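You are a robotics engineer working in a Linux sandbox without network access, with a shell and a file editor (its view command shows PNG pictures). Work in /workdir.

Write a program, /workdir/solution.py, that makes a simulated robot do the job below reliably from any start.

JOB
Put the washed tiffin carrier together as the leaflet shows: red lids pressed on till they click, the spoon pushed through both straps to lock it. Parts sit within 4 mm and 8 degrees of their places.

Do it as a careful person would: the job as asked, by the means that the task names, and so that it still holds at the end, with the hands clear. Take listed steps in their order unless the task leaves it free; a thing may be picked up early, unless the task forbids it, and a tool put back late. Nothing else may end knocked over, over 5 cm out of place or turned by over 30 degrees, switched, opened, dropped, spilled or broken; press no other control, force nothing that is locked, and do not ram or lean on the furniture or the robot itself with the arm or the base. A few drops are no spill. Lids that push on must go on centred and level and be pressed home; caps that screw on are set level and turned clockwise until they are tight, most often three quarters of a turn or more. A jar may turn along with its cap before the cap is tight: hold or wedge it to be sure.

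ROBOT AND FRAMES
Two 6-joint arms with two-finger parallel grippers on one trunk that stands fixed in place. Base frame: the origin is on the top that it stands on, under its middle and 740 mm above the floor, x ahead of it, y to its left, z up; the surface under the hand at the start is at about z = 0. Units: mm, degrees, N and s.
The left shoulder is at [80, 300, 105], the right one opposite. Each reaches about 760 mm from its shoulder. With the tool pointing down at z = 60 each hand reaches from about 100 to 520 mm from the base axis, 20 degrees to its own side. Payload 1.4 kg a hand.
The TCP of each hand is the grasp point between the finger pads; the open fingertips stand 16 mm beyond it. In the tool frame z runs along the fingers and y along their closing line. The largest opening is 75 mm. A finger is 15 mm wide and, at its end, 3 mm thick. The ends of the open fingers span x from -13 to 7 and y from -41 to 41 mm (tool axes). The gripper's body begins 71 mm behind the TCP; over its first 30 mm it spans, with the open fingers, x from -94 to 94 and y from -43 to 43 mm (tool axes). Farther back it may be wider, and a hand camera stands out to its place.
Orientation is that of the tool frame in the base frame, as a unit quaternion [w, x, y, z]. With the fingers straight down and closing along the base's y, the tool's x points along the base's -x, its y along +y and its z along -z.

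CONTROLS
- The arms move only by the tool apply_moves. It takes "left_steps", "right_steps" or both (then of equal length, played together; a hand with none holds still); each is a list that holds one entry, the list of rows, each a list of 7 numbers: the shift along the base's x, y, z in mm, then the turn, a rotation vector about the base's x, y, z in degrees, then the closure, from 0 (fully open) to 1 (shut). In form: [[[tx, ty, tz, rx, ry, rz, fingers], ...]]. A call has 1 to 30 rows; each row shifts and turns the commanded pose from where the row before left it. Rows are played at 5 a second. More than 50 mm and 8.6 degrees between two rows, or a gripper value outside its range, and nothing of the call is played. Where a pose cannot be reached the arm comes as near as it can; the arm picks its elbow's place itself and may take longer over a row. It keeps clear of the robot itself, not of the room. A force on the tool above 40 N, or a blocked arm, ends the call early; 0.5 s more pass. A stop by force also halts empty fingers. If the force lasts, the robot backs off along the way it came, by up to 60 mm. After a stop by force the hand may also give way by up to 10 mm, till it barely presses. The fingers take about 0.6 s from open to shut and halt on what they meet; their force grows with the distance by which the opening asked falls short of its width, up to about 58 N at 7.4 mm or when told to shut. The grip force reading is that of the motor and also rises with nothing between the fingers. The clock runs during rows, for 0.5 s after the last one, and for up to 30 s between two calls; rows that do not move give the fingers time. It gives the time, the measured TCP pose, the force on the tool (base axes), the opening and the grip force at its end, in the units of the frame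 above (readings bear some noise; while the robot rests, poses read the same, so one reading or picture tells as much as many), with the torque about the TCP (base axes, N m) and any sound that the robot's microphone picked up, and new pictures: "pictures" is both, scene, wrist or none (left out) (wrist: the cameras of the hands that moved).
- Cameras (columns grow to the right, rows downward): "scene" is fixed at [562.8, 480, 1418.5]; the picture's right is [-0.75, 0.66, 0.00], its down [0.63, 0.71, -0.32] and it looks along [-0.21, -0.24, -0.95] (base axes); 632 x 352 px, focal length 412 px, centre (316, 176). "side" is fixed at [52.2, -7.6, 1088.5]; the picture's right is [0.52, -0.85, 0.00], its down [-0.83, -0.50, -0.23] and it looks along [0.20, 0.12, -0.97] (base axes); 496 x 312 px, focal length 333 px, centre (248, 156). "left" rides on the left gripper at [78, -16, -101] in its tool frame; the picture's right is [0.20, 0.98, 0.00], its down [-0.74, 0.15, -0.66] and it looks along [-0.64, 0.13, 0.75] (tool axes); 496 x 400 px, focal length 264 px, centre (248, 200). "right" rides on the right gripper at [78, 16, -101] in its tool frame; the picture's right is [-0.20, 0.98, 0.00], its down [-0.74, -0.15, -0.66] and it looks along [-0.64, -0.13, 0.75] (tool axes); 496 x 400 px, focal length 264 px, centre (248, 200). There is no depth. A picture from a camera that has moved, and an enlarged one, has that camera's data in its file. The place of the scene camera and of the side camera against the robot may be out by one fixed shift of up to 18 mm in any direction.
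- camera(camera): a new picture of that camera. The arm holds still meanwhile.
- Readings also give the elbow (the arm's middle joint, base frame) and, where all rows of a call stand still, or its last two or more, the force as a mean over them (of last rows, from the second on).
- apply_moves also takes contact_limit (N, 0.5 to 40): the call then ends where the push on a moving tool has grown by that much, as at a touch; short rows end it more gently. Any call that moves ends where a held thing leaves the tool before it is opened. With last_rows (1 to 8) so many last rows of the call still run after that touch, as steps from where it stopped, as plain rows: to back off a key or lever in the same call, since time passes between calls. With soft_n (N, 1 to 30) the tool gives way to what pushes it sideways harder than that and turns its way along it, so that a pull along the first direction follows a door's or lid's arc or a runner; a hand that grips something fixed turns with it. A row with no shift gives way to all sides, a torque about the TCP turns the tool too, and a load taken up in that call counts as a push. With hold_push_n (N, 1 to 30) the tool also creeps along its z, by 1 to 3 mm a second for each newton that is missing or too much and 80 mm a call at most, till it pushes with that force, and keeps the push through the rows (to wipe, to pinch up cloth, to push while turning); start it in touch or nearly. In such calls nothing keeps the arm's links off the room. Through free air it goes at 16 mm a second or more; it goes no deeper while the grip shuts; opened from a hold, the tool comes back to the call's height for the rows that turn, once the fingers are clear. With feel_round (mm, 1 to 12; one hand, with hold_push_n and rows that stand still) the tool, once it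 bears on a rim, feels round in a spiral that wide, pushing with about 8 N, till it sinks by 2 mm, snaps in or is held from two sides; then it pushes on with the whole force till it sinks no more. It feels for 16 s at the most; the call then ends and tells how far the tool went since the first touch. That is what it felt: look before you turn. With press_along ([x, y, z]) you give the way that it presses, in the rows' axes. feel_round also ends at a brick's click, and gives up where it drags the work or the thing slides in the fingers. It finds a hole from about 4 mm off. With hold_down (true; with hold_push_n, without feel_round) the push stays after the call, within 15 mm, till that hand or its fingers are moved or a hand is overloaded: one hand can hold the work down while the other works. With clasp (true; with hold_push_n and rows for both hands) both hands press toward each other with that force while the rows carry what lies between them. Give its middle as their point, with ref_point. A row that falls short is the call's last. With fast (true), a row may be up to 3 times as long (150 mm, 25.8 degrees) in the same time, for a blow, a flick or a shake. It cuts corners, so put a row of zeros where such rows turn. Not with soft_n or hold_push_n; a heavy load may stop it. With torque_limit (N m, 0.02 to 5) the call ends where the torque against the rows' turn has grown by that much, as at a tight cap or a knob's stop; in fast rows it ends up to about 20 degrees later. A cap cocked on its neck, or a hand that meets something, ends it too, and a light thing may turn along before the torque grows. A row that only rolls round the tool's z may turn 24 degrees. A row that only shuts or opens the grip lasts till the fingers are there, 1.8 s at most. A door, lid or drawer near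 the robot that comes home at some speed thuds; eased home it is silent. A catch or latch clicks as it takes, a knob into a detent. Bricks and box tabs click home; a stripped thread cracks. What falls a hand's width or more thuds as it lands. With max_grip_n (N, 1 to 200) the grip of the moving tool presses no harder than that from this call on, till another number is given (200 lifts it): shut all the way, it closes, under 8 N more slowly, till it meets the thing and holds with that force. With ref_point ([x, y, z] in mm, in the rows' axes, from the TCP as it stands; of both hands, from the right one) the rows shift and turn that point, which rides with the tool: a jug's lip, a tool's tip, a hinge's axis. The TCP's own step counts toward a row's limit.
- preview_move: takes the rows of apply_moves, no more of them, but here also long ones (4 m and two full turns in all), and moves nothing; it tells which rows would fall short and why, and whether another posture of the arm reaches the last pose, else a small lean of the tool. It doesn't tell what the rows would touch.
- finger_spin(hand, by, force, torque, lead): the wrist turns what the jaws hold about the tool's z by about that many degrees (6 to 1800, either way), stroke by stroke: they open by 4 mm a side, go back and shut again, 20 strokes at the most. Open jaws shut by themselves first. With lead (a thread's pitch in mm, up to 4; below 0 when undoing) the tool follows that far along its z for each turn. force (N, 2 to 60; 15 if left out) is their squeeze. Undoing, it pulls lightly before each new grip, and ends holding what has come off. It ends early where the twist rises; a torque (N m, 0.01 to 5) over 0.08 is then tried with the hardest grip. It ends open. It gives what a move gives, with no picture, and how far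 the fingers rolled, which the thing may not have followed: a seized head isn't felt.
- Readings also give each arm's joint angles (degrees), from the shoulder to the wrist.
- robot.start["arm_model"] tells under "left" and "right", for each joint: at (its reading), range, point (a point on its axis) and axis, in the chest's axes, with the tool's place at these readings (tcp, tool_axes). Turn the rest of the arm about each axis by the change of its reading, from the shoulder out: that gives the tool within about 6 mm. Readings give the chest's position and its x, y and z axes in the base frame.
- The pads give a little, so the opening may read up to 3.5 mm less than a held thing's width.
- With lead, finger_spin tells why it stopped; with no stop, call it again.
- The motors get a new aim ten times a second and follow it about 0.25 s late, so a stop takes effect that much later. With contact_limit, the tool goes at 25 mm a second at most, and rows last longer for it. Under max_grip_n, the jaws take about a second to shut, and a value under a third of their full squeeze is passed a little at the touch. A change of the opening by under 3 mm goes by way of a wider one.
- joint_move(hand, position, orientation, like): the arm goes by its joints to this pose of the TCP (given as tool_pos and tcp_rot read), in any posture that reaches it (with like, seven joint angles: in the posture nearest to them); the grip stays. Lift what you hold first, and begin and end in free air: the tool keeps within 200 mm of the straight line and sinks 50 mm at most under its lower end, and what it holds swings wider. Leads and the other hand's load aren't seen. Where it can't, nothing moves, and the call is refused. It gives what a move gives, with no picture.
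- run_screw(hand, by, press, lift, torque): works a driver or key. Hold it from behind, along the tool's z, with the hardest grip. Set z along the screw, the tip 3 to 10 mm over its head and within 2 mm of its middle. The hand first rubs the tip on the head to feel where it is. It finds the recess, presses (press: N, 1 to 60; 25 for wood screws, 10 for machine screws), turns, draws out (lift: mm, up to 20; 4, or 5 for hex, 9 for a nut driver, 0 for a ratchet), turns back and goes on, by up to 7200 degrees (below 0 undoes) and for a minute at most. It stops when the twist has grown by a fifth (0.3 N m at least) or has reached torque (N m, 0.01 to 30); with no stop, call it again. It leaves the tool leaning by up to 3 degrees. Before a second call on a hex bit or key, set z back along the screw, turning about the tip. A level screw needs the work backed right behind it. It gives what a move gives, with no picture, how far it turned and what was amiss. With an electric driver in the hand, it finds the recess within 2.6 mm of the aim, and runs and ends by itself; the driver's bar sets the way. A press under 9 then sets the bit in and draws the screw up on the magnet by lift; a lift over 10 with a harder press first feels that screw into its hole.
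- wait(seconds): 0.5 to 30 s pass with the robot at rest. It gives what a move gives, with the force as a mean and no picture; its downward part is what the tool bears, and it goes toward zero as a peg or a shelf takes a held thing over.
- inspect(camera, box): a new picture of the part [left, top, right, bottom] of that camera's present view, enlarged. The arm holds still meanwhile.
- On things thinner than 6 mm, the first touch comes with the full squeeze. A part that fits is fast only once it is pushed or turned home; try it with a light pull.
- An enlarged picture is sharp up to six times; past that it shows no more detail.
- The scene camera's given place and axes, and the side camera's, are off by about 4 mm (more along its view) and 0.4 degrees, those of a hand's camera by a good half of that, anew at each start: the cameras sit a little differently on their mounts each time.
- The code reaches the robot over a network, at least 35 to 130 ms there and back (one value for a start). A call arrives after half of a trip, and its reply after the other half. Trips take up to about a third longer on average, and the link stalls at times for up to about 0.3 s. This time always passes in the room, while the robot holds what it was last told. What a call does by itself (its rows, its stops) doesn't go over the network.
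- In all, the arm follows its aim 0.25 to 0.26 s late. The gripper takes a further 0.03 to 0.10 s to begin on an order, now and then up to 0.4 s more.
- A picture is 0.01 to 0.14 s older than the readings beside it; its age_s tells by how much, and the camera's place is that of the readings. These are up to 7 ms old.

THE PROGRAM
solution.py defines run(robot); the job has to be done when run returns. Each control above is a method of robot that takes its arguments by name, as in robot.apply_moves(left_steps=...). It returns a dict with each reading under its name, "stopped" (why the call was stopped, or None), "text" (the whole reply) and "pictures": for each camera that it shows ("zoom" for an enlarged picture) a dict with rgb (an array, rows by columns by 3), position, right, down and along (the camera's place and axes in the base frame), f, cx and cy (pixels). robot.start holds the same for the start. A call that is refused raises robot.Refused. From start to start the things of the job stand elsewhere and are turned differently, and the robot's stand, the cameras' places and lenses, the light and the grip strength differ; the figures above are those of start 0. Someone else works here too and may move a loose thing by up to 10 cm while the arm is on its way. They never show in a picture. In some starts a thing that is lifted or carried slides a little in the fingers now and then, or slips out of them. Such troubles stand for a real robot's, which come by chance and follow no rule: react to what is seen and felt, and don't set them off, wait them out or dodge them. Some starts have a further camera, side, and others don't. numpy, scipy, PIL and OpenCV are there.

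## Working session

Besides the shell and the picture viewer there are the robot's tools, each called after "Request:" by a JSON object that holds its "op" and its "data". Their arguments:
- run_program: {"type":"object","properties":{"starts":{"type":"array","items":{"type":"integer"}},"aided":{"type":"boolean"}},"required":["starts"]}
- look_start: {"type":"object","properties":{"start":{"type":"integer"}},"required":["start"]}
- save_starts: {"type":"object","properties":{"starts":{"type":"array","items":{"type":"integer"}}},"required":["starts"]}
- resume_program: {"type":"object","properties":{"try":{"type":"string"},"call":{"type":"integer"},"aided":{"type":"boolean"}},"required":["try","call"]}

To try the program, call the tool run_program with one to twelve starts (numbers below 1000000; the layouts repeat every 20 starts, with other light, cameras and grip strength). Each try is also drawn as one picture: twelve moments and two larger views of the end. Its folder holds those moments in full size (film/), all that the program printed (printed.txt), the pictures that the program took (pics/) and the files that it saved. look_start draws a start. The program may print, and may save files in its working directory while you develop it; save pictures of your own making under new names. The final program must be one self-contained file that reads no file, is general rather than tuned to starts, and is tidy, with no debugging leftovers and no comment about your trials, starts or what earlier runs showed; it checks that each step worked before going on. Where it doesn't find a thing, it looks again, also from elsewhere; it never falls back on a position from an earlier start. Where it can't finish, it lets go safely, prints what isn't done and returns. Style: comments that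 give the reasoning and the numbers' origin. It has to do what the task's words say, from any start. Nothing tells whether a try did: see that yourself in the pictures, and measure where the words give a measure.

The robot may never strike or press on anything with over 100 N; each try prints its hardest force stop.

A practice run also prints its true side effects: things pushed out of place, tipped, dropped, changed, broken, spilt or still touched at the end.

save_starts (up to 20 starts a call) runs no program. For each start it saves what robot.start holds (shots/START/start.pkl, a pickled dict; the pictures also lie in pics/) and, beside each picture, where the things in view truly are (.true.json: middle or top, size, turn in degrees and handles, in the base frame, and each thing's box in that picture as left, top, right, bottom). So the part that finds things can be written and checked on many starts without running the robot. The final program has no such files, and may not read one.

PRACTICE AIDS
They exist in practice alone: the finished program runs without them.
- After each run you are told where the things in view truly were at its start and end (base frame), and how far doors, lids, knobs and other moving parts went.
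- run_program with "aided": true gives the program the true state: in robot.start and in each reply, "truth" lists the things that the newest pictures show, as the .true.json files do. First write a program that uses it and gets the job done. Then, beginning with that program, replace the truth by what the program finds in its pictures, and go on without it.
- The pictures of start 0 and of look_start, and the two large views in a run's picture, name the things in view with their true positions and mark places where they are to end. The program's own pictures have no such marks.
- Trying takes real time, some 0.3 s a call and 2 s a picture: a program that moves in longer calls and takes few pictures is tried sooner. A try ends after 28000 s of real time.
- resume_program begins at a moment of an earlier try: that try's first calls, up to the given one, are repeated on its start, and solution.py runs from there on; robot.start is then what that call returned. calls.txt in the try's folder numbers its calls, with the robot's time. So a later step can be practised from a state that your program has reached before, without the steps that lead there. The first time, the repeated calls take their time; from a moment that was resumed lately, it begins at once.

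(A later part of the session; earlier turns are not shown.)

```bash
cd /workdir && cat src/d_planning0.py src/d_tracking.py src/e_arm.py
```

```text
# ======================================================================================
# Keeping clear: the arm as balls, the room as solids, and ways between them
# ======================================================================================

FINGERS = {side: finger_shape(side) for side in BOTH}
PALMS = {side: palm_shape(side) for side in BOTH}
# The fingertips go into tight places and are covered finely, the rest more loosely.
FINGER_BALLS = np.vstack([balls_round(solid, slack) for solid, slack in zip(FINGERS[1].solids, (1.6, 3.5, 7.0))])
PALM_BALLS = {side: np.vstack([balls_round(solid, 7.0) for solid in PALMS[side].solids]) for side in BOTH}
MM_PER_DEGREE = np.array([8.0, 8.0, 7.0, 4.5, 3.2, 2.5])  # how far each joint swings the far end of the hand
CLEAR = 30.0  # clearances are worked out up to this
ROOMY = 24.0  # with this much the arm may go at full pace
AMPLE = 8.0  # close to the parts, more clearance than this is no better
HOPELESS = -3.0  # the balls stand out of the hand by 2 to 7 mm, so a slight overlap need not be a touch


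def link_rods(side, joints):
    """End points and radii of upper arm, elbow, forearm, wrist link and the motor of joint 5.

    The forearm is set off by 60 mm, and that motor stands out by 100 mm along its axis.
    """
    shoulder, elbow, knuckle, wrist, _ = arm_points(side, joints)
    axis = unit(np.cross(UP, (wrist - arm_foot(side)) * [1, 1, 0]))
    along, bend = unit(knuckle - elbow), np.radians(ELBOW_STRAIGHT)
    bump = elbow + 60 * (np.sin(bend) * along + np.cos(bend) * np.cross(along, axis))
    motor = wrist + 72 * np.cross(unit(wrist - knuckle), axis)
    return [(shoulder, elbow, 46.0), (elbow, bump, 55.0), (bump, knuckle, 40.0), (knuckle, wrist, 42.0), (wrist, motor, 43.0)]


class Obstacles:
    """Solids in the base frame, sorted out by their bounds before any exact distance is taken."""

    def __init__(self, solids):
        self.solids = list(solids)
        self.low, self.high = np.array([solid.bounds for solid in self.solids]).transpose(1, 0, 2)

    def clearance(self, middles, radii):
        """For each of several sets of balls, the least gap to anything."""
        gaps = np.full(middles.shape[:2], CLEAR)
        reach = radii + CLEAR
        low, high = (middles - reach[:, None]).transpose(2, 0, 1), (middles + reach[:, None]).transpose(2, 0, 1)
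        near = ((low.min(axis=2).T[:, None] < self.high) & (high.max(axis=2).T[:, None] > self.low)).all(axis=2)
        for index in np.flatnonzero(near.any(axis=0)):
            sets = np.flatnonzero(near[:, index])
            close = np.ones((len(sets), len(radii)), bool)
            for axis in range(3):
                close &= (low[axis, sets] < self.high[index, axis]) & (high[axis, sets] > self.low[index, axis])
            which, ball = np.nonzero(close)
            if len(ball):
                gap = self.solids[index].distance(middles[sets[which], ball]) - radii[ball]
                gaps[sets[which], ball] = np.minimum(gaps[sets[which], ball], gap)
        return gaps.min(axis=1)


class Reach:
    """What one arm can do among obstacles, with a given opening and load (balls in the tool's axes).

    Joint angles are meant as the arm reads them; `offsets` and `mount` turn them into the true pose.
    """

    def __init__(self, side, offsets, mount, solids, opening, load=None):
        self.side, self.offsets, self.mount = side, offsets, mount
        self.obstacles = Obstacles(solids)
        fingers = [FINGER_BALLS * (1, s, 1, 1) + (0, s * opening / 2, 0, 0) for s in BOTH]
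        self.balls = np.vstack(fingers + [PALM_BALLS[side]] + ([] if load is None else [load]))
        # The wrist motor is always close to the forearm; what sticks out may swing into the own arm.
        self.outer = norm(self.balls[:, :3] - (-44, 0, -166)) > 110

    def joints(self, tools):
        return joints_for(self.side, inverse(self.mount) @ tools) - self.offsets

    def tools(self, joints):
        return self.mount @ tool_pose(self.side, joints + self.offsets)

    def room(self, joints):
        return np.minimum(joint_room(joints), joint_room(joints + self.offsets))

    def clearance(self, joints):
        """The least gap (mm) between arm, hand or load and anything else, for a stack of postures."""
        return np.concatenate([self._clearance(joints[k:k + 100]) for k in range(0, len(joints), 100)] + [[]])

    def _clearance(self, joints):
        hand = carry(self.tools(joints), self.balls[:, :3])
        gap = self.obstacles.clearance(hand, self.balls[:, 3])
        rods = link_rods(self.side, joints + self.offsets)
        shares = [np.linspace(0.45, 1, 5), np.array([1.0]), np.linspace(0.15, 1, 7), np.array([1.0]), np.array([0.5, 1.0])]
        links = np.concatenate([a[:, None] + share[:, None] * (b - a)[:, None]
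                                for (a, b, _), share in zip(rods, shares)], axis=1)
        radii = np.concatenate([[rod[2]] * len(share) for rod, share in zip(rods, shares)])
        gap = np.minimum(gap, self.obstacles.clearance(carry(self.mount, links), radii))
        outer, sizes = hand[:, self.outer][:, ::3], self.balls[self.outer, 3][::3]
        for (a, b, radius), spare in ((rods[0], 15), (rods[2], -10)):
            own = segment_gap(outer, a[:, None], b[:, None]) - sizes - radius - spare
            gap = np.minimum(gap, own.min(axis=1))
        # Near joint 1's axis a small step of the wrist would swing the whole arm round.
        return np.minimum(gap, norm((rods[3][1] - arm_foot(self.side))[:, :2]) - 70)

    def ease(self, tools):
        """For rows of tool poses: the least clearance along each row, less a toll near the joints' limits.

        An elbow that is nearly straight has to swing far for a small step, which makes the hand unsteady.
        """
        joints = self.joints(tools)
        room, bend = self.room(joints).min(axis=1), joints[..., 2].min(axis=1) - JOINT_LOW[2]
        gaps = np.where(room > 1, 1.5 * AMPLE, -np.inf)
        for k in range(tools.shape[1]):
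            alive = gaps > HOPELESS
            gaps[alive] = np.minimum(gaps[alive], self.clearance(joints[alive, k]))
        return np.where(gaps > HOPELESS, gaps - np.maximum(1.5 * (5 - room), (22 - bend) / 3).clip(0), -np.inf)

    def lead(self, start):
        """Postures that lead out of a tight place, along the straight line of the tool with most room."""
        if self.clearance(start[None])[0] >= ROOMY:
            return [start]
        ways = unit([way for way in itertools.product((-1, 0, 1), (-1, 0, 1), (0, 1)) if any(way)])
        tool = self.tools(start)
        flat = upright(0, 0, 0, yaw_of(tool))[:3, :3]
        joints = self.joints(np.array([[shifted(tool, flat @ way * far) for far in range(10, 170, 10)] for way in ways]))
        gaps = np.full(joints.shape[:2], -np.inf)
        within = self.room(joints) > 1
        gaps[within] = self.clearance(joints[within])
        least = np.minimum.accumulate(gaps, axis=1)
        worths = np.minimum(least, 12) + np.minimum(gaps, ROOMY + 2) / 2 - np.arange(gaps.shape[1]) / 20
        way, far = np.unravel_index(np.argmax(worths), worths.shape)
        if not np.isfinite(worths[way, far]):
            return [start]
        return [start, *joints[way, far % 7:far + 1:7]]

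    def route(self, start, goal):
        """Postures that lead from start to goal in straight joint moves, or None."""
        ends = self.clearance(np.array([start, goal]))
        if self.clearance(np.linspace(start, goal, int(norm((goal - start) * MM_PER_DEGREE) / 10) + 3)).min() >= min(ends.min(), ROOMY) - 1 > 8:
            return [start, goal]
        first, last = self.lead(start), self.lead(goal)
        middle = self.way(first[-1], last[-1], ROOMY) or self.way(first[-1], last[-1], 10.0)
        return middle and first[:-1] + middle + last[-2::-1]

    def way(self, start, goal, margin):
        """Postures that lead from start to goal with a margin, or None.

        Two trees of free moves grow toward each other. Next to its ends, which may lie in tight
        places, the way needs only as much room as these have.
        """
        ends = np.array([start, goal])
        tight = self.clearance(ends)
        tight = np.minimum(0.8 * tight, tight - 1)

        def free_part(a, b):
            """How much of the move from a to b is free (0 to 1)."""
            shares = np.linspace(0, 1, int(norm((b - a) * MM_PER_DEGREE) / 14) + 2)[1:]
            for first in range(0, len(shares), 24):
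                joints = a + shares[first:first + 24, None] * (b - a)
                needed = (tight + 0.1 * norm((joints[:, None] - ends) * MM_PER_DEGREE)).min(axis=1)
                blocked = np.flatnonzero(self.clearance(joints) < np.minimum(needed, margin))
                if len(blocked):
                    return shares[first + blocked[0] - 1] if first + blocked[0] else 0.0
            return 1.0

        def grow(tree, aim):
            branch = min(tree, key=lambda chain: norm((chain[-1] - aim) * MM_PER_DEGREE))
            share = free_part(branch[-1], aim)
            if share > 0:
                tree.append(branch + [branch[-1] + (share if share == 1 else 0.8 * share) * (aim - branch[-1])])
            return share

        rng = np.random.default_rng(0)
        trees, aim = ([[start]], [[goal]]), goal
        for attempt in range(600):
            first, second = trees[attempt % 2], trees[1 - attempt % 2]
            if grow(first, aim) > 0 and grow(second, first[-1][-1]) == 1:
                chain = trees[0][-1] + trees[1][-1][-2::-1]
                break
            spread = rng.choice([60, 150, 300]) / MM_PER_DEGREE
            aim = second[rng.integers(len(second))][-1] + rng.normal(size=6) * spread
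            aim = np.clip(aim, JOINT_LOW + 2 + np.abs(self.offsets), JOINT_HIGH - 2 - np.abs(self.offsets))
        else:
            return None
        for _ in range(12 if len(chain) > 2 else 0):  # cut corners
            (i, j), (u, v) = np.sort(rng.choice(len(chain) - 1, 2, replace=False)), rng.random(2)
            a, b = chain[i] + u * (chain[i + 1] - chain[i]), chain[j] + v * (chain[j + 1] - chain[j])
            if free_part(a, b) == 1:
                chain = chain[:i + 1] + [a, b] + chain[j + 1:]
        short, at = [chain[0]], 0
        while at < len(chain) - 1:
            at = next(k for k in range(len(chain) - 1, at, -1) if k == at + 1 or free_part(chain[at], chain[k]) == 1)
            short.append(chain[at])
        return short

# ======================================================================================
# Where things are: a tree of poses, with one Kalman filter for all their errors
#
# The arms' readings are off by several degrees, and the cameras sit loosely on their mounts.
# These errors stay put, so each picture of a part also teaches the filter about the arm.
# ======================================================================================


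def variances(*sigmas):
    return np.diag(np.square(np.array(sigmas, float)))


def passed_down(local):
    """How a small step of a pose shows in the axes of another that is fixed to it at `local`."""
    turn, result = local[:3, :3].T, np.zeros((6, 6))
    result[:3, :3] = result[3:, 3:] = turn
    result[:3, 3:] = turn @ np.radians(np.cross(np.eye(3), local[:3, 3])).T
    return result


class Node:
    """A pose relative to a parent (None: the base frame). Its error is a step in its own axes."""

    def __init__(self, parent, local):
        self.parent, self.local, self.slot = parent, local, None

    @property
    def pose(self):
        return self.local if self.parent is None else self.parent.pose @ self.local

    @property
    def place(self):
        return self.pose[:3, 3]

    def own_sway(self):
        return np.eye(6)

    def correct(self, step):
        self.local = nudged(self.local, step)

    def rides_on(self, other):
        return self is other or (self.parent is not None and self.parent.rides_on(other))


class Links(Node):
    """The tool's pose from the joints. The errors: six joint offsets, and the arm's shift and tilt on its foot."""

    def __init__(self, side, joints):
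        self.parent, self.slot, self.side = None, None, side
        self.home, self.errors = joints, np.zeros(11)
        self.set_joints(joints)

    def set_joints(self, joints):
        self.joints = joints
        trials = self.errors + np.vstack([np.zeros(11), 0.01 * np.eye(11)])
        mounts = np.tile(np.eye(4), (len(trials), 1, 1))
        mounts[:, :3, :3] = rotation(np.pad(trials[:, 9:], ((0, 0), (0, 1))))
        # The readings are truest where the hand starts, so the shift counts from there.
        homes = mounts @ tool_pose(self.side, self.home + trials[:, :6])
        mounts = shifted(mounts, trials[:, 6:9] + tool_pose(self.side, self.home)[:3, 3] - homes[:, :3, 3])
        tools = mounts @ tool_pose(self.side, joints + trials[:, :6])
        self.offsets, self.mount, self.local = self.errors[:6], mounts[0], tools[0]
        steps = inverse(tools[0]) @ tools[1:]
        self._sway = np.hstack([steps[:, :3, 3], rotation_vector(steps)]).T / 0.01

    def own_sway(self):
        return self._sway

    def correct(self, step):
        self.errors = self.errors + step
        self.set_joints(self.joints)


class Part(Node):
    def __init__(self, kind, parent, local):
        super().__init__(parent, local)
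        self.kind, self.shape = kind, kind.shape
        self.confirmed = False  # whether a hand's camera has seen it from close by

    @property
    def solid(self):
        return Placed(self.shape, self.pose)

    @property
    def lineage(self):
        """The part, and one after the other the parts that it stands on."""
        return [self] + (self.parent.lineage if isinstance(self.parent, Part) else [])

    @property
    def footing(self):
        return self.lineage[-1]


class Belief:
    """The joint uncertainty of all nodes."""

    def __init__(self):
        self.nodes, self.covariance = [], np.zeros((0, 0))

    def add(self, node, *sigmas):
        size = len(self.covariance)
        node.slot = slice(size, size + len(sigmas))
        self.covariance = np.pad(self.covariance, (0, len(sigmas)))
        self.nodes.append(node)
        self.loosen(node, variances(*sigmas))
        return node

    def loosen(self, node, covariance):
        self.covariance[node.slot, node.slot] += covariance

    def sway(self, node):
        """The step of a node's pose in the base frame for each error of the state."""
        if node is None:
            return np.zeros((6, len(self.covariance)))
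        result = passed_down(node.local) @ self.sway(node.parent)
        if node.slot:
            result[:, node.slot] += node.own_sway()
        return result

    def relative(self, node, base):
        """A node's pose in the axes of another, and the sway of that."""
        local = node.pose if base is None else inverse(base.pose) @ node.pose
        return local, self.sway(node) - passed_down(local) @ self.sway(base)

    def doubt(self, node, base):
        sway = self.relative(node, base)[1]
        return sway @ self.covariance @ sway.T

    def learn(self, node, base, found, information, doubt):
        """Take in a fit of a node's relative pose that was made with `doubt` as its prior."""
        local, sway = self.relative(node, base)
        cross = self.covariance @ sway.T
        change = cross @ np.linalg.solve(doubt, step_between(local, found))
        self.covariance -= cross @ np.linalg.solve(np.eye(6) + information @ doubt, information) @ cross.T
        self.covariance = (self.covariance + self.covariance.T) / 2
        for other in self.nodes:
            other.correct(change[other.slot])

    def assume(self, node, base, local, information):
        """Take in that a node stands at this relative pose."""
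        doubt = self.doubt(node, base) + 1e-6 * np.eye(6)
        present = self.relative(node, base)[0]
        step = doubt @ np.linalg.solve(np.eye(6) + information @ doubt, information @ step_between(present, local))
        self.learn(node, base, nudged(present, step), information, doubt)

    def transform(self, node, rows):
        """Replace a node's errors by this blend of all errors."""
        self.covariance[node.slot] = rows @ self.covariance
        self.covariance[:, node.slot] = self.covariance @ rows.T

    def hand_over(self, node, parent):
        """From now on the node moves with this parent."""
        node.local, sway = self.relative(node, parent)
        node.parent = parent
        self.transform(node, sway)

    def reset(self, node, parent, local, *sigmas):
        """Forget where a node was."""
        node.parent, node.local = parent, local
        self.transform(node, np.zeros((6, len(self.covariance))))
        self.loosen(node, variances(*sigmas))

    def fade(self, node, kept, sigmas):
        """Let a small error partly give way to a fresh one of this size."""
        rows = np.zeros((6, len(self.covariance)))
        rows[:, node.slot] = kept * np.eye(6)
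        self.transform(node, rows)
        node.local = nudged(np.eye(4), kept * step_between(np.eye(4), node.local))
        self.loosen(node, (1 - kept ** 2) * variances(*sigmas))

# ======================================================================================
# The arms
# ======================================================================================

WIDE_OPEN = 75.0
# Upright over its foot, an arm hides little from the cameras and is out of the other's way.
REST = np.array([0.0, -15, 50, 25, 90, 0])
FOLDED = np.array([0.0, -32, 100, 62, 90, 0])  # the same for an arm that holds a part, which stays low
WOBBLE = np.array([0.6, 0.6, 0.6, 0.2, 0.2, 0.2])  # what fixed joint offsets leave unexplained (mm, degrees)
STICKING = np.array([0.1, 0.2, 0.2, 0.5, 0.5, 0.5])  # degrees by which friction holds each joint back
MOST_SAG = 2.0  # degrees; more than a joint gives under the weight of arm and part


class Trouble(Exception):
    """A step didn't go as planned."""


class Lost(Trouble):
    """A part isn't where it was believed to be."""

    def __init__(self, part):
        super().__init__(f"the {part.kind.name} isn't where it was")
        self.part = part


class Missing(Exception):
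    """A part can't be found at all."""


class Arm:
    """One arm: what it reads, what it was last told (`aim`), and what the filter makes of it."""

    def __init__(self, name, belief, reply):
        self.name, self.side, self.belief = name, SIDE[name], belief
        # The readings are off most at the wrist: the tool is said to lie 2 to 6 degrees from them.
        self.links = belief.add(Links(self.side, self.joints_in(reply)), 0.6, 0.6, 0.6, 3.5, 1.6, 2.5, 3, 3, 3, 0.7, 0.7)
        self.tool = belief.add(Node(self.links, np.eye(4)), *WOBBLE)
        self.camera = belief.add(Node(self.tool, camera_mount(self.side)), 1.3, 1.3, 2.8, 0.2, 0.2, 0.2)
        self.aim, self.sag, self.opening, self.held = self.joints, np.zeros(6), WIDE_OPEN, None
        self.note(reply)

    @property
    def joints(self):
        return self.links.joints

    def joints_in(self, reply):
        """The tool's pose is read more finely than the joint angles, so these are worked out from it."""
        w, x, y, z = reply[f"{self.name}_tcp_rot"]
        joints = joints_for(self.side, pose(reply[f"{self.name}_tool_pos"], Rotation.from_quat([x, y, z, w]).as_matrix()))
        listed = np.delete(reply[f"{self.name}_joint angles"], 2)
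        return joints if np.abs(joints - listed).max() < 1.5 else listed

    def note(self, reply):
        joints = self.joints_in(reply)
        moved = norm((joints - self.joints) * MM_PER_DEGREE)
        self.links.set_joints(joints)
        if moved > 1.5:
            # The offsets are learnt with the fingers pointing down, and hold less well far from that.
            tilt = 180 - lean_of(self.links.pose)
            self.belief.fade(self.tool, np.exp(-(moved + 20) / 300), WOBBLE * np.interp(tilt, (35, 60), (1, 3.5)))
        self.width = reply[f"{self.name}_grip_width"]
        self.force = np.array(reply[f"{self.name}_contact_force"])

    def joints_to(self, tool):
        """The readings at which the tool truly has this pose."""
        return joints_for(self.side, inverse(self.links.mount) @ tool @ inverse(self.tool.local)) - self.links.offsets

    def miss(self, tool, point):
        """How far a point of the tool is from where this pose has it, and the turn that is missing."""
        here = self.tool.pose
        return carry(tool, point) - carry(here, point), rotation_vector(tool[:3, :3] @ here[:3, :3].T)

    def fingers(self):
        return [Placed(FINGERS[s], self.tool.pose @ pose((0, s * self.width / 2, 0))) for s in BOTH]

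    def rods(self):
        rods = link_rods(self.side, self.joints + self.links.offsets)
        return [Rod(*carry(self.links.mount, [a, b]), radius) for a, b, radius in rods]

    def solids(self):
        return self.rods() + self.fingers() + [Placed(PALMS[self.side], self.tool.pose)]
```

```bash
cd /workdir && cat src/f_cell.py
```

```text
# ======================================================================================
# Moving and looking
# ======================================================================================

CLUTTER = 64.0  # a hand on its way stays above this level, in case a thing has been moved unseen
FIT_FLOOR = variances(0.15, 0.15, 0.15, 0.06, 0.06, 0.06)  # the shapes are no truer than this
SEEN = 0.62  # a part counts as seen if this share of its outline lies on edges
IN_VIEW = 0.3  # a picture that shows less of a part's outline can't tell that it has moved
PUSHED = variances(8, 8, 0, 0, 0, 8)  # how far a part may have been pushed along the table unseen


class Cell:
    """The robot and what it believes of the things around it."""

    def __init__(self, robot):
        self.robot, self.belief = robot, Belief()
        self.arms = [Arm(name, self.belief, robot.start) for name in SIDE]
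        self.parts, self.trays, self.room, self.stand = [], [], None, stand_solids()
        self.lenses = {name: Picture(data) for name, data in robot.start["pictures"].items()}
        self.heard, self.hazards = "", []
        for arm in self.arms:
            self.see_fingers(arm, self.lenses[arm.name])

    def other(self, arm):
        return self.arms[arm is self.arms[0]]

    def note(self, reply):
        for arm in self.arms:
            arm.note(reply)
        self.heard += f" {reply.get('heard') or ''}"

    # ---- what is in the way

    def solids(self, without=()):
        """The room and the parts, save those that ride on the given nodes."""
        room = [Placed(solid, thing.pose) for thing in [self.room, *self.trays] if thing for solid in thing.shape.solids]
        parts = [part.solid for part in self.parts if not any(part.rides_on(node) for node in without)]
        return self.stand + [POLE_ZONE] + room + parts + self.hazards

    def reach(self, arm, opening, without=(), load=None, extra=(), alone=False):
        """`alone` plans as if the other arm were at rest."""
        solids = self.solids([arm.tool, *without]) + list(extra) + ([] if alone else self.other(arm).solids())
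        return Reach(arm.side, arm.links.offsets, arm.links.mount, solids, opening, load)

    def reach_on_the_way(self, arm, alone=False):
        load = None
        if arm.held:
            load = np.column_stack([carry(arm.held.local, arm.held.kind.balls[:, :3]), arm.held.kind.balls[:, 3]])
        return self.reach(arm, max(arm.width, arm.opening), load=load, alone=alone)

    # ---- moving

    def play(self, arm, postures, **options):
        """Command these postures one after the other, a row each. Returns why it ended early, if it did."""
        closure = float(np.clip(1 - arm.opening / WIDE_OPEN, 0, 1))
        tools = tool_pose(arm.side, np.array([arm.aim, *postures]))
        turns = rotation_vector(tools[1:, :3, :3] @ np.swapaxes(tools[:-1, :3, :3], 1, 2))
        rows = [[*step, closure] for step in np.hstack([np.diff(tools[:, :3, 3], axis=0), turns]).round(4).tolist()]
        for first in range(0, len(rows), 30):
            try:
                reply = self.robot.apply_moves(**{f"{arm.name}_steps": [rows[first:first + 30]]}, **options)
            except self.robot.Refused as refusal:
                raise Trouble(f"the robot refused a move: {refusal}")
            self.note(reply)
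            ended = reply["stopped"] or next((key for key in reply if "out of reach" in key), None)
            # After a stop the rows count from where the arm is.
            arm.aim = arm.joints if ended else postures[:first + 30][-1]
            if ended and arm.held:
                self.pause()  # if the part has slipped out, the fingers need a moment to show it
            if arm.held and not arm.held.kind.fills(arm.width):
                part, arm.held = arm.held, None
                self.belief.hand_over(part, None)
                raise Lost(part)
            if ended:
                return ended

    def pause(self):
        self.note(self.robot.wait(seconds=0.5))

    def set_opening(self, arm, opening):
        arm.opening = min(opening, WIDE_OPEN)
        self.play(arm, [arm.aim, arm.aim])

    def travel(self, arm, goal):
        """Go to a posture by a free way."""
        if norm((goal - arm.joints) * MM_PER_DEGREE) < 15:
            return
        reach = self.reach_on_the_way(arm)
        reach.obstacles = Obstacles(reach.obstacles.solids + [Hull(corners((-2e3, 2e3), (-2e3, 2e3), (-9, CLUTTER - ROOMY)))])
        way = reach.route(arm.joints, goal)
        if way is None:
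            raise Trouble(f"no free way for the {arm.name} arm")
        postures, arm.sag = [], np.zeros(6)  # what the joints give is another in each posture
        for a, b in zip(way, way[1:]):
            # Rows stay well under 50 mm and 8.6 degrees, and are shorter where there is little room.
            # They are halved at either end, and a row of rest follows, lest the trailing arm cut the corner.
            joints = np.linspace(a, b, 11)
            pace = np.clip(reach.clearance(joints[1:-1]).mean() / ROOMY, 0.3, 0.8 if arm.held else 1.0)
            tools = tool_pose(arm.side, joints)
            steps = inverse(tools[:-1]) @ tools[1:]
            count = int(10 * max(norm(steps[:, :3, 3]).max() / 44, norm(rotation_vector(steps)).max() / 7.8) / pace) + 1
            shares = np.append(np.arange(count) + 0.5, [count, count]) / count
            postures += list(a + shares[:, None] * (b - a))
        ended = self.play(arm, postures)
        if ended:
            raise Trouble(f"the {arm.name} arm was stopped on its way: {ended}")

    def rest(self, arm):
        posture = FOLDED if arm.held else REST
        if norm((arm.joints - posture) * MM_PER_DEGREE) > 60:
            self.travel(arm, posture)

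    def glide(self, arm, tool, point=(0, 0, 0), slack=0.3, **options):
        """Make a short move toward a true pose of the tool, so that above all `point` gets to its place.

        The wrist's joints stick most, and each of their jerks throws the tool a millimetre off. So
        they stay as they are while they are right within `slack` degrees, and the three big joints
        make up for that. Each joint is aimed ahead by its friction; what is then left is taken for sag.
        """
        exact = arm.joints_to(tool)
        if joint_room(exact) < -4:
            raise Trouble(f"the {arm.name} arm can't reach that far")
        start = arm.joints
        moving = np.abs(exact - start) > [0, 0, 0, slack, slack, slack]
        goal = np.where(moving, exact, start)
        places = carry(tool_pose(arm.side, np.vstack([exact, goal + np.eye(4, 6, -1)])), [point])[:, 0]
        goal[:3] += np.linalg.solve((places[2:] - places[1]).T, places[0] - places[1])
        ahead = np.clip((goal - start) * [0.25, 0.25, 0.25, 9, 9, 9], -STICKING, STICKING)
        step = step_between(*tool_pose(arm.side, np.array([start, goal])))
        count = int(max(norm(step[:3]) / 8, norm(step[3:]) / 4)) + 1
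        ended = self.play(arm, list(np.linspace(start, goal, count + 1)[1:] + ahead + arm.sag), **options)
        if not ended and norm(arm.force) < 16:
            arm.sag = np.clip(arm.sag + 0.4 * moving * (goal - arm.joints), -MOST_SAG, MOST_SAG)
        return ended

    def settle(self, arm, tool, tolerance, point=(0, 0, 0), slack=0.5, tries=6):
        """Glide till a point of the tool is within the tolerance of its place; its height counts half."""
        for _ in range(tries):
            shift, turn = arm.miss(tool, point)
            if norm(shift * (1, 1, 0.5)) < tolerance and norm(turn) < 1.6 * slack:
                return
            ended = self.glide(arm, tool, point, slack)
            if ended:
                raise Trouble(f"the {arm.name} hand was stopped: {ended}")

    # ---- looking

    def snap(self, name, box=None):
        if box is None:
            return Picture(self.robot.camera(camera=name)["pictures"][name])
        return Picture(self.robot.inspect(camera=name, box=[int(side) for side in box])["pictures"]["zoom"])

    def photograph(self, arm, *parts, settled=False, focus=None):
        """A picture of these parts, or of what is near a focus, enlarged to about two pixels a millimetre."""
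        if not settled:
            self.pause()
        lens, size = self.lenses[arm.name], np.array(self.lenses[arm.name].rgb.shape[1::-1])
        points = np.vstack([carry(part.pose, part.shape.points[::5]) for part in parts])
        if focus is not None:
            points = np.vstack([focus, points[norm(points - focus) < 125]])
        points = carry(inverse(arm.camera.pose), points)
        distance = max(points[:, 2].min(), 50)
        doubt = max(np.sqrt(np.trace(self.belief.doubt(part, arm.camera)[:3, :3])) for part in parts)
        low, high = np.clip(bounds_of(lens.pixels(points), (12 + 2 * doubt) * lens.f / distance), 0, size)
        share = max(((high - low) / size).max(), lens.f / distance / 2.2)
        if share > 0.75:
            return self.snap(arm.name)
        corner = np.clip((low + high - share * size) / 2, 0, size * (1 - share))
        return self.snap(arm.name, [*corner, *(corner + share * size)])

    def blockers(self, camera, part):
        """The solids that may stand between a camera and a part, in the camera's axes."""
        solids = self.stand + [other.solid for other in self.parts if other is not part]
        if self.room and part is not self.room:
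            solids.append(Placed(self.room.shape.solids[0], self.room.pose))  # the leaflet
        for arm in self.arms:
            solids += arm.fingers() + [Placed(RAIL, arm.tool.pose)] if camera.rides_on(arm.camera) else arm.solids()
        low, high = np.array([solid.bounds for solid in solids]).transpose(1, 0, 2)
        ends = carry(part.pose, bounds_of(part.shape.points))
        near = segment_gap((low + high) / 2, camera.place, ends.mean(axis=0)) < (norm(high - low) + norm(ends[1] - ends[0])) / 2
        back = inverse(camera.pose)
        return [(solid, back) for solid, chosen in zip(solids, near) if chosen]

    def see_fingers(self, arm, picture):
        """The fingers' outline tells how the camera sits on its mount."""
        guess, doubt = self.belief.relative(arm.tool, arm.camera)[0], self.belief.doubt(arm.tool, arm.camera) + FIT_FLOOR
        fit = fit_pose(picture, finger_edges(arm.width, arm.side), guess, doubt)
        if fit and fit.support > 0.45:
            self.belief.learn(arm.tool, arm.camera, fit.in_camera, fit.information, doubt)

    def see(self, picture, camera, part, play=None, loose=None, enough=SEEN):
        """Fit a part in a picture and learn from it. Returns the fit, or None if the part isn't there.

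        If it doesn't fit well where it should be, it (or `loose`, on which it rides) may have
        shifted by `play`, a covariance in that one's axes.
        """
        def holds(fit, support):
            return bool(fit) and fit.support >= support and fit.surprise < 30

        (guess, sway), blockers = self.belief.relative(part, camera), self.blockers(camera, part)
        doubt = self.belief.doubt(part, camera) + FIT_FLOOR
        fit = fit_pose(picture, part.shape, guess, doubt, blockers)
        if play is not None and not (holds(fit, 0.85) and fit.surprise < 10) and self.in_view(picture, camera, part) > IN_VIEW:
            sway = sway[:, (loose or part).slot]
            more = doubt + sway @ play @ sway.T
            wider = fit_pose(picture, part.shape, guess, more, blockers)
            # With this much freedom an outline always finds more to lie on, so it has to fit clearly better.
            to_beat = fit.score + (0.15 if holds(fit, enough) else 0.09) if fit else 0.0
            if holds(wider, enough + 0.03) and wider.count >= 45 and wider.score > to_beat:
                self.belief.loosen(loose or part, play)
                fit, doubt = wider, more
        if not holds(fit, enough):
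            return None
        self.belief.learn(part, camera, fit.in_camera, fit.information, doubt)
        part.confirmed = True
        return fit

    def viewpoints(self, arm, spot, distances=(210, 290, 400), slopes=(20, 35, 50, 65, 80)):
        """Free postures from which the hand's camera has a spot in view, just beyond the fingertips or beside what they hold."""
        tools = []
        for heading, slope, aside in itertools.product(range(0, 360, 20), slopes, (0, -24, 24) if arm.held else [0]):
            # The camera looks 41 degrees ahead of the fingers; they leave its view free up to 8 degrees short of that.
            turn = hand_turn(heading + aside, 69 - slope)
            sight = rotation((0, 0, heading)) @ rotation((0, slope, 0)) @ [1, 0, 0]
            tools += [shifted(turn, spot - distance * sight - (turn @ arm.camera.local)[:3, 3]) for distance in distances]
        reach = self.reach_on_the_way(arm)
        tools = np.array(tools)
        tools = tools[(tools[:, 2, 3] > CLUTTER + 25) & (reach.room(reach.joints(tools)) > 6)]
        joints = reach.joints(tools)
        return joints[reach.clearance(joints) > 26]

    def in_view(self, picture, camera, part):
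        """The share of a part's outline that a picture should show."""
        in_camera = self.belief.relative(part, camera)[0]
        shown = Outline(picture, part.shape, in_camera, self.blockers(camera, part)).count
        return shown / max(len(part.shape.edges_seen_from(inverse(in_camera)[:3, 3])[0]), 1)

    def sights(self, arm, part, views):
        """For each posture: the share of a part that the hand's camera would see, and the camera's place in the part's axes."""
        shares, eyes, present = [], [], arm.joints
        for joints in views:
            arm.links.set_joints(joints)
            shares.append(self.in_view(self.lenses[arm.name], arm.camera, part))
            eyes.append(carry(inverse(part.pose), arm.camera.place))
        arm.links.set_joints(present)
        return np.array(shares), np.reshape(eyes, (-1, 3))

    def views_of(self, arm, part, near):
        """Postures from which a part shows well and from close by, the best first; `near` is where the arm goes next."""
        tool, reach = tool_pose(arm.side, near), self.reach_on_the_way(arm)
        back = unit(tool[:3, 0] * (1, 1, 0))
        views = joints_for(arm.side, np.array([shifted(tool, far * back + up * UP)
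                                               for far in (50, 100, 160) for up in (-30, 0, 40)]))
        views = views[reach.room(views) > 2]
        views = np.vstack([views[reach.clearance(views) > 20], self.viewpoints(arm, carry(part.pose, (0, 0, part.kind.height / 2)))])
        views = views[np.argsort(norm((views - near) * MM_PER_DEGREE))[:60]]
        shares, eyes = self.sights(arm, part, views)
        worths = np.minimum(shares, 0.75) - norm((views - near) * MM_PER_DEGREE) / 3000 - norm(eyes) / 2000
        return views[[k for k in np.argsort(-worths) if shares[k] > 0.2]]

    def calibrate(self, arm, frame):
        """Look at the frame and what stands round it from very different postures."""
        views = self.viewpoints(arm, carry(frame.pose, (0, 0, 60)), (270, 350, 430))
        taken = [views[np.argmin(norm((views - np.median(views, axis=0)) * MM_PER_DEGREE))]]
        # Should the frame have been moved since the survey, that mustn't be taken for an error of the cameras.
        self.belief.loosen(frame, variances(20, 20, 0, 0, 0, 10))
        sightings = 0
        for attempt in range(7):
            self.travel(arm, taken[-1])
            self.pause()
            picture = self.snap(arm.name)
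            if self.see(picture, arm.camera, frame, PUSHED):
                sightings += 1
                for part in self.parts if sightings > 1 else ():
                    near = part.kind.radius and norm(part.place - arm.camera.place) < 450
                    if part is not frame and near and self.in_view(picture, arm.camera, part) > 0.7:
                        self.see(picture, arm.camera, part, PUSHED, enough=0.7)
            if sightings == 4 or attempt - sightings >= 2:
                break
            taken.append(views[np.argmax(norm(views[:, None] - taken).min(axis=1))])
        if sightings < 2:
            raise Lost(frame)
```

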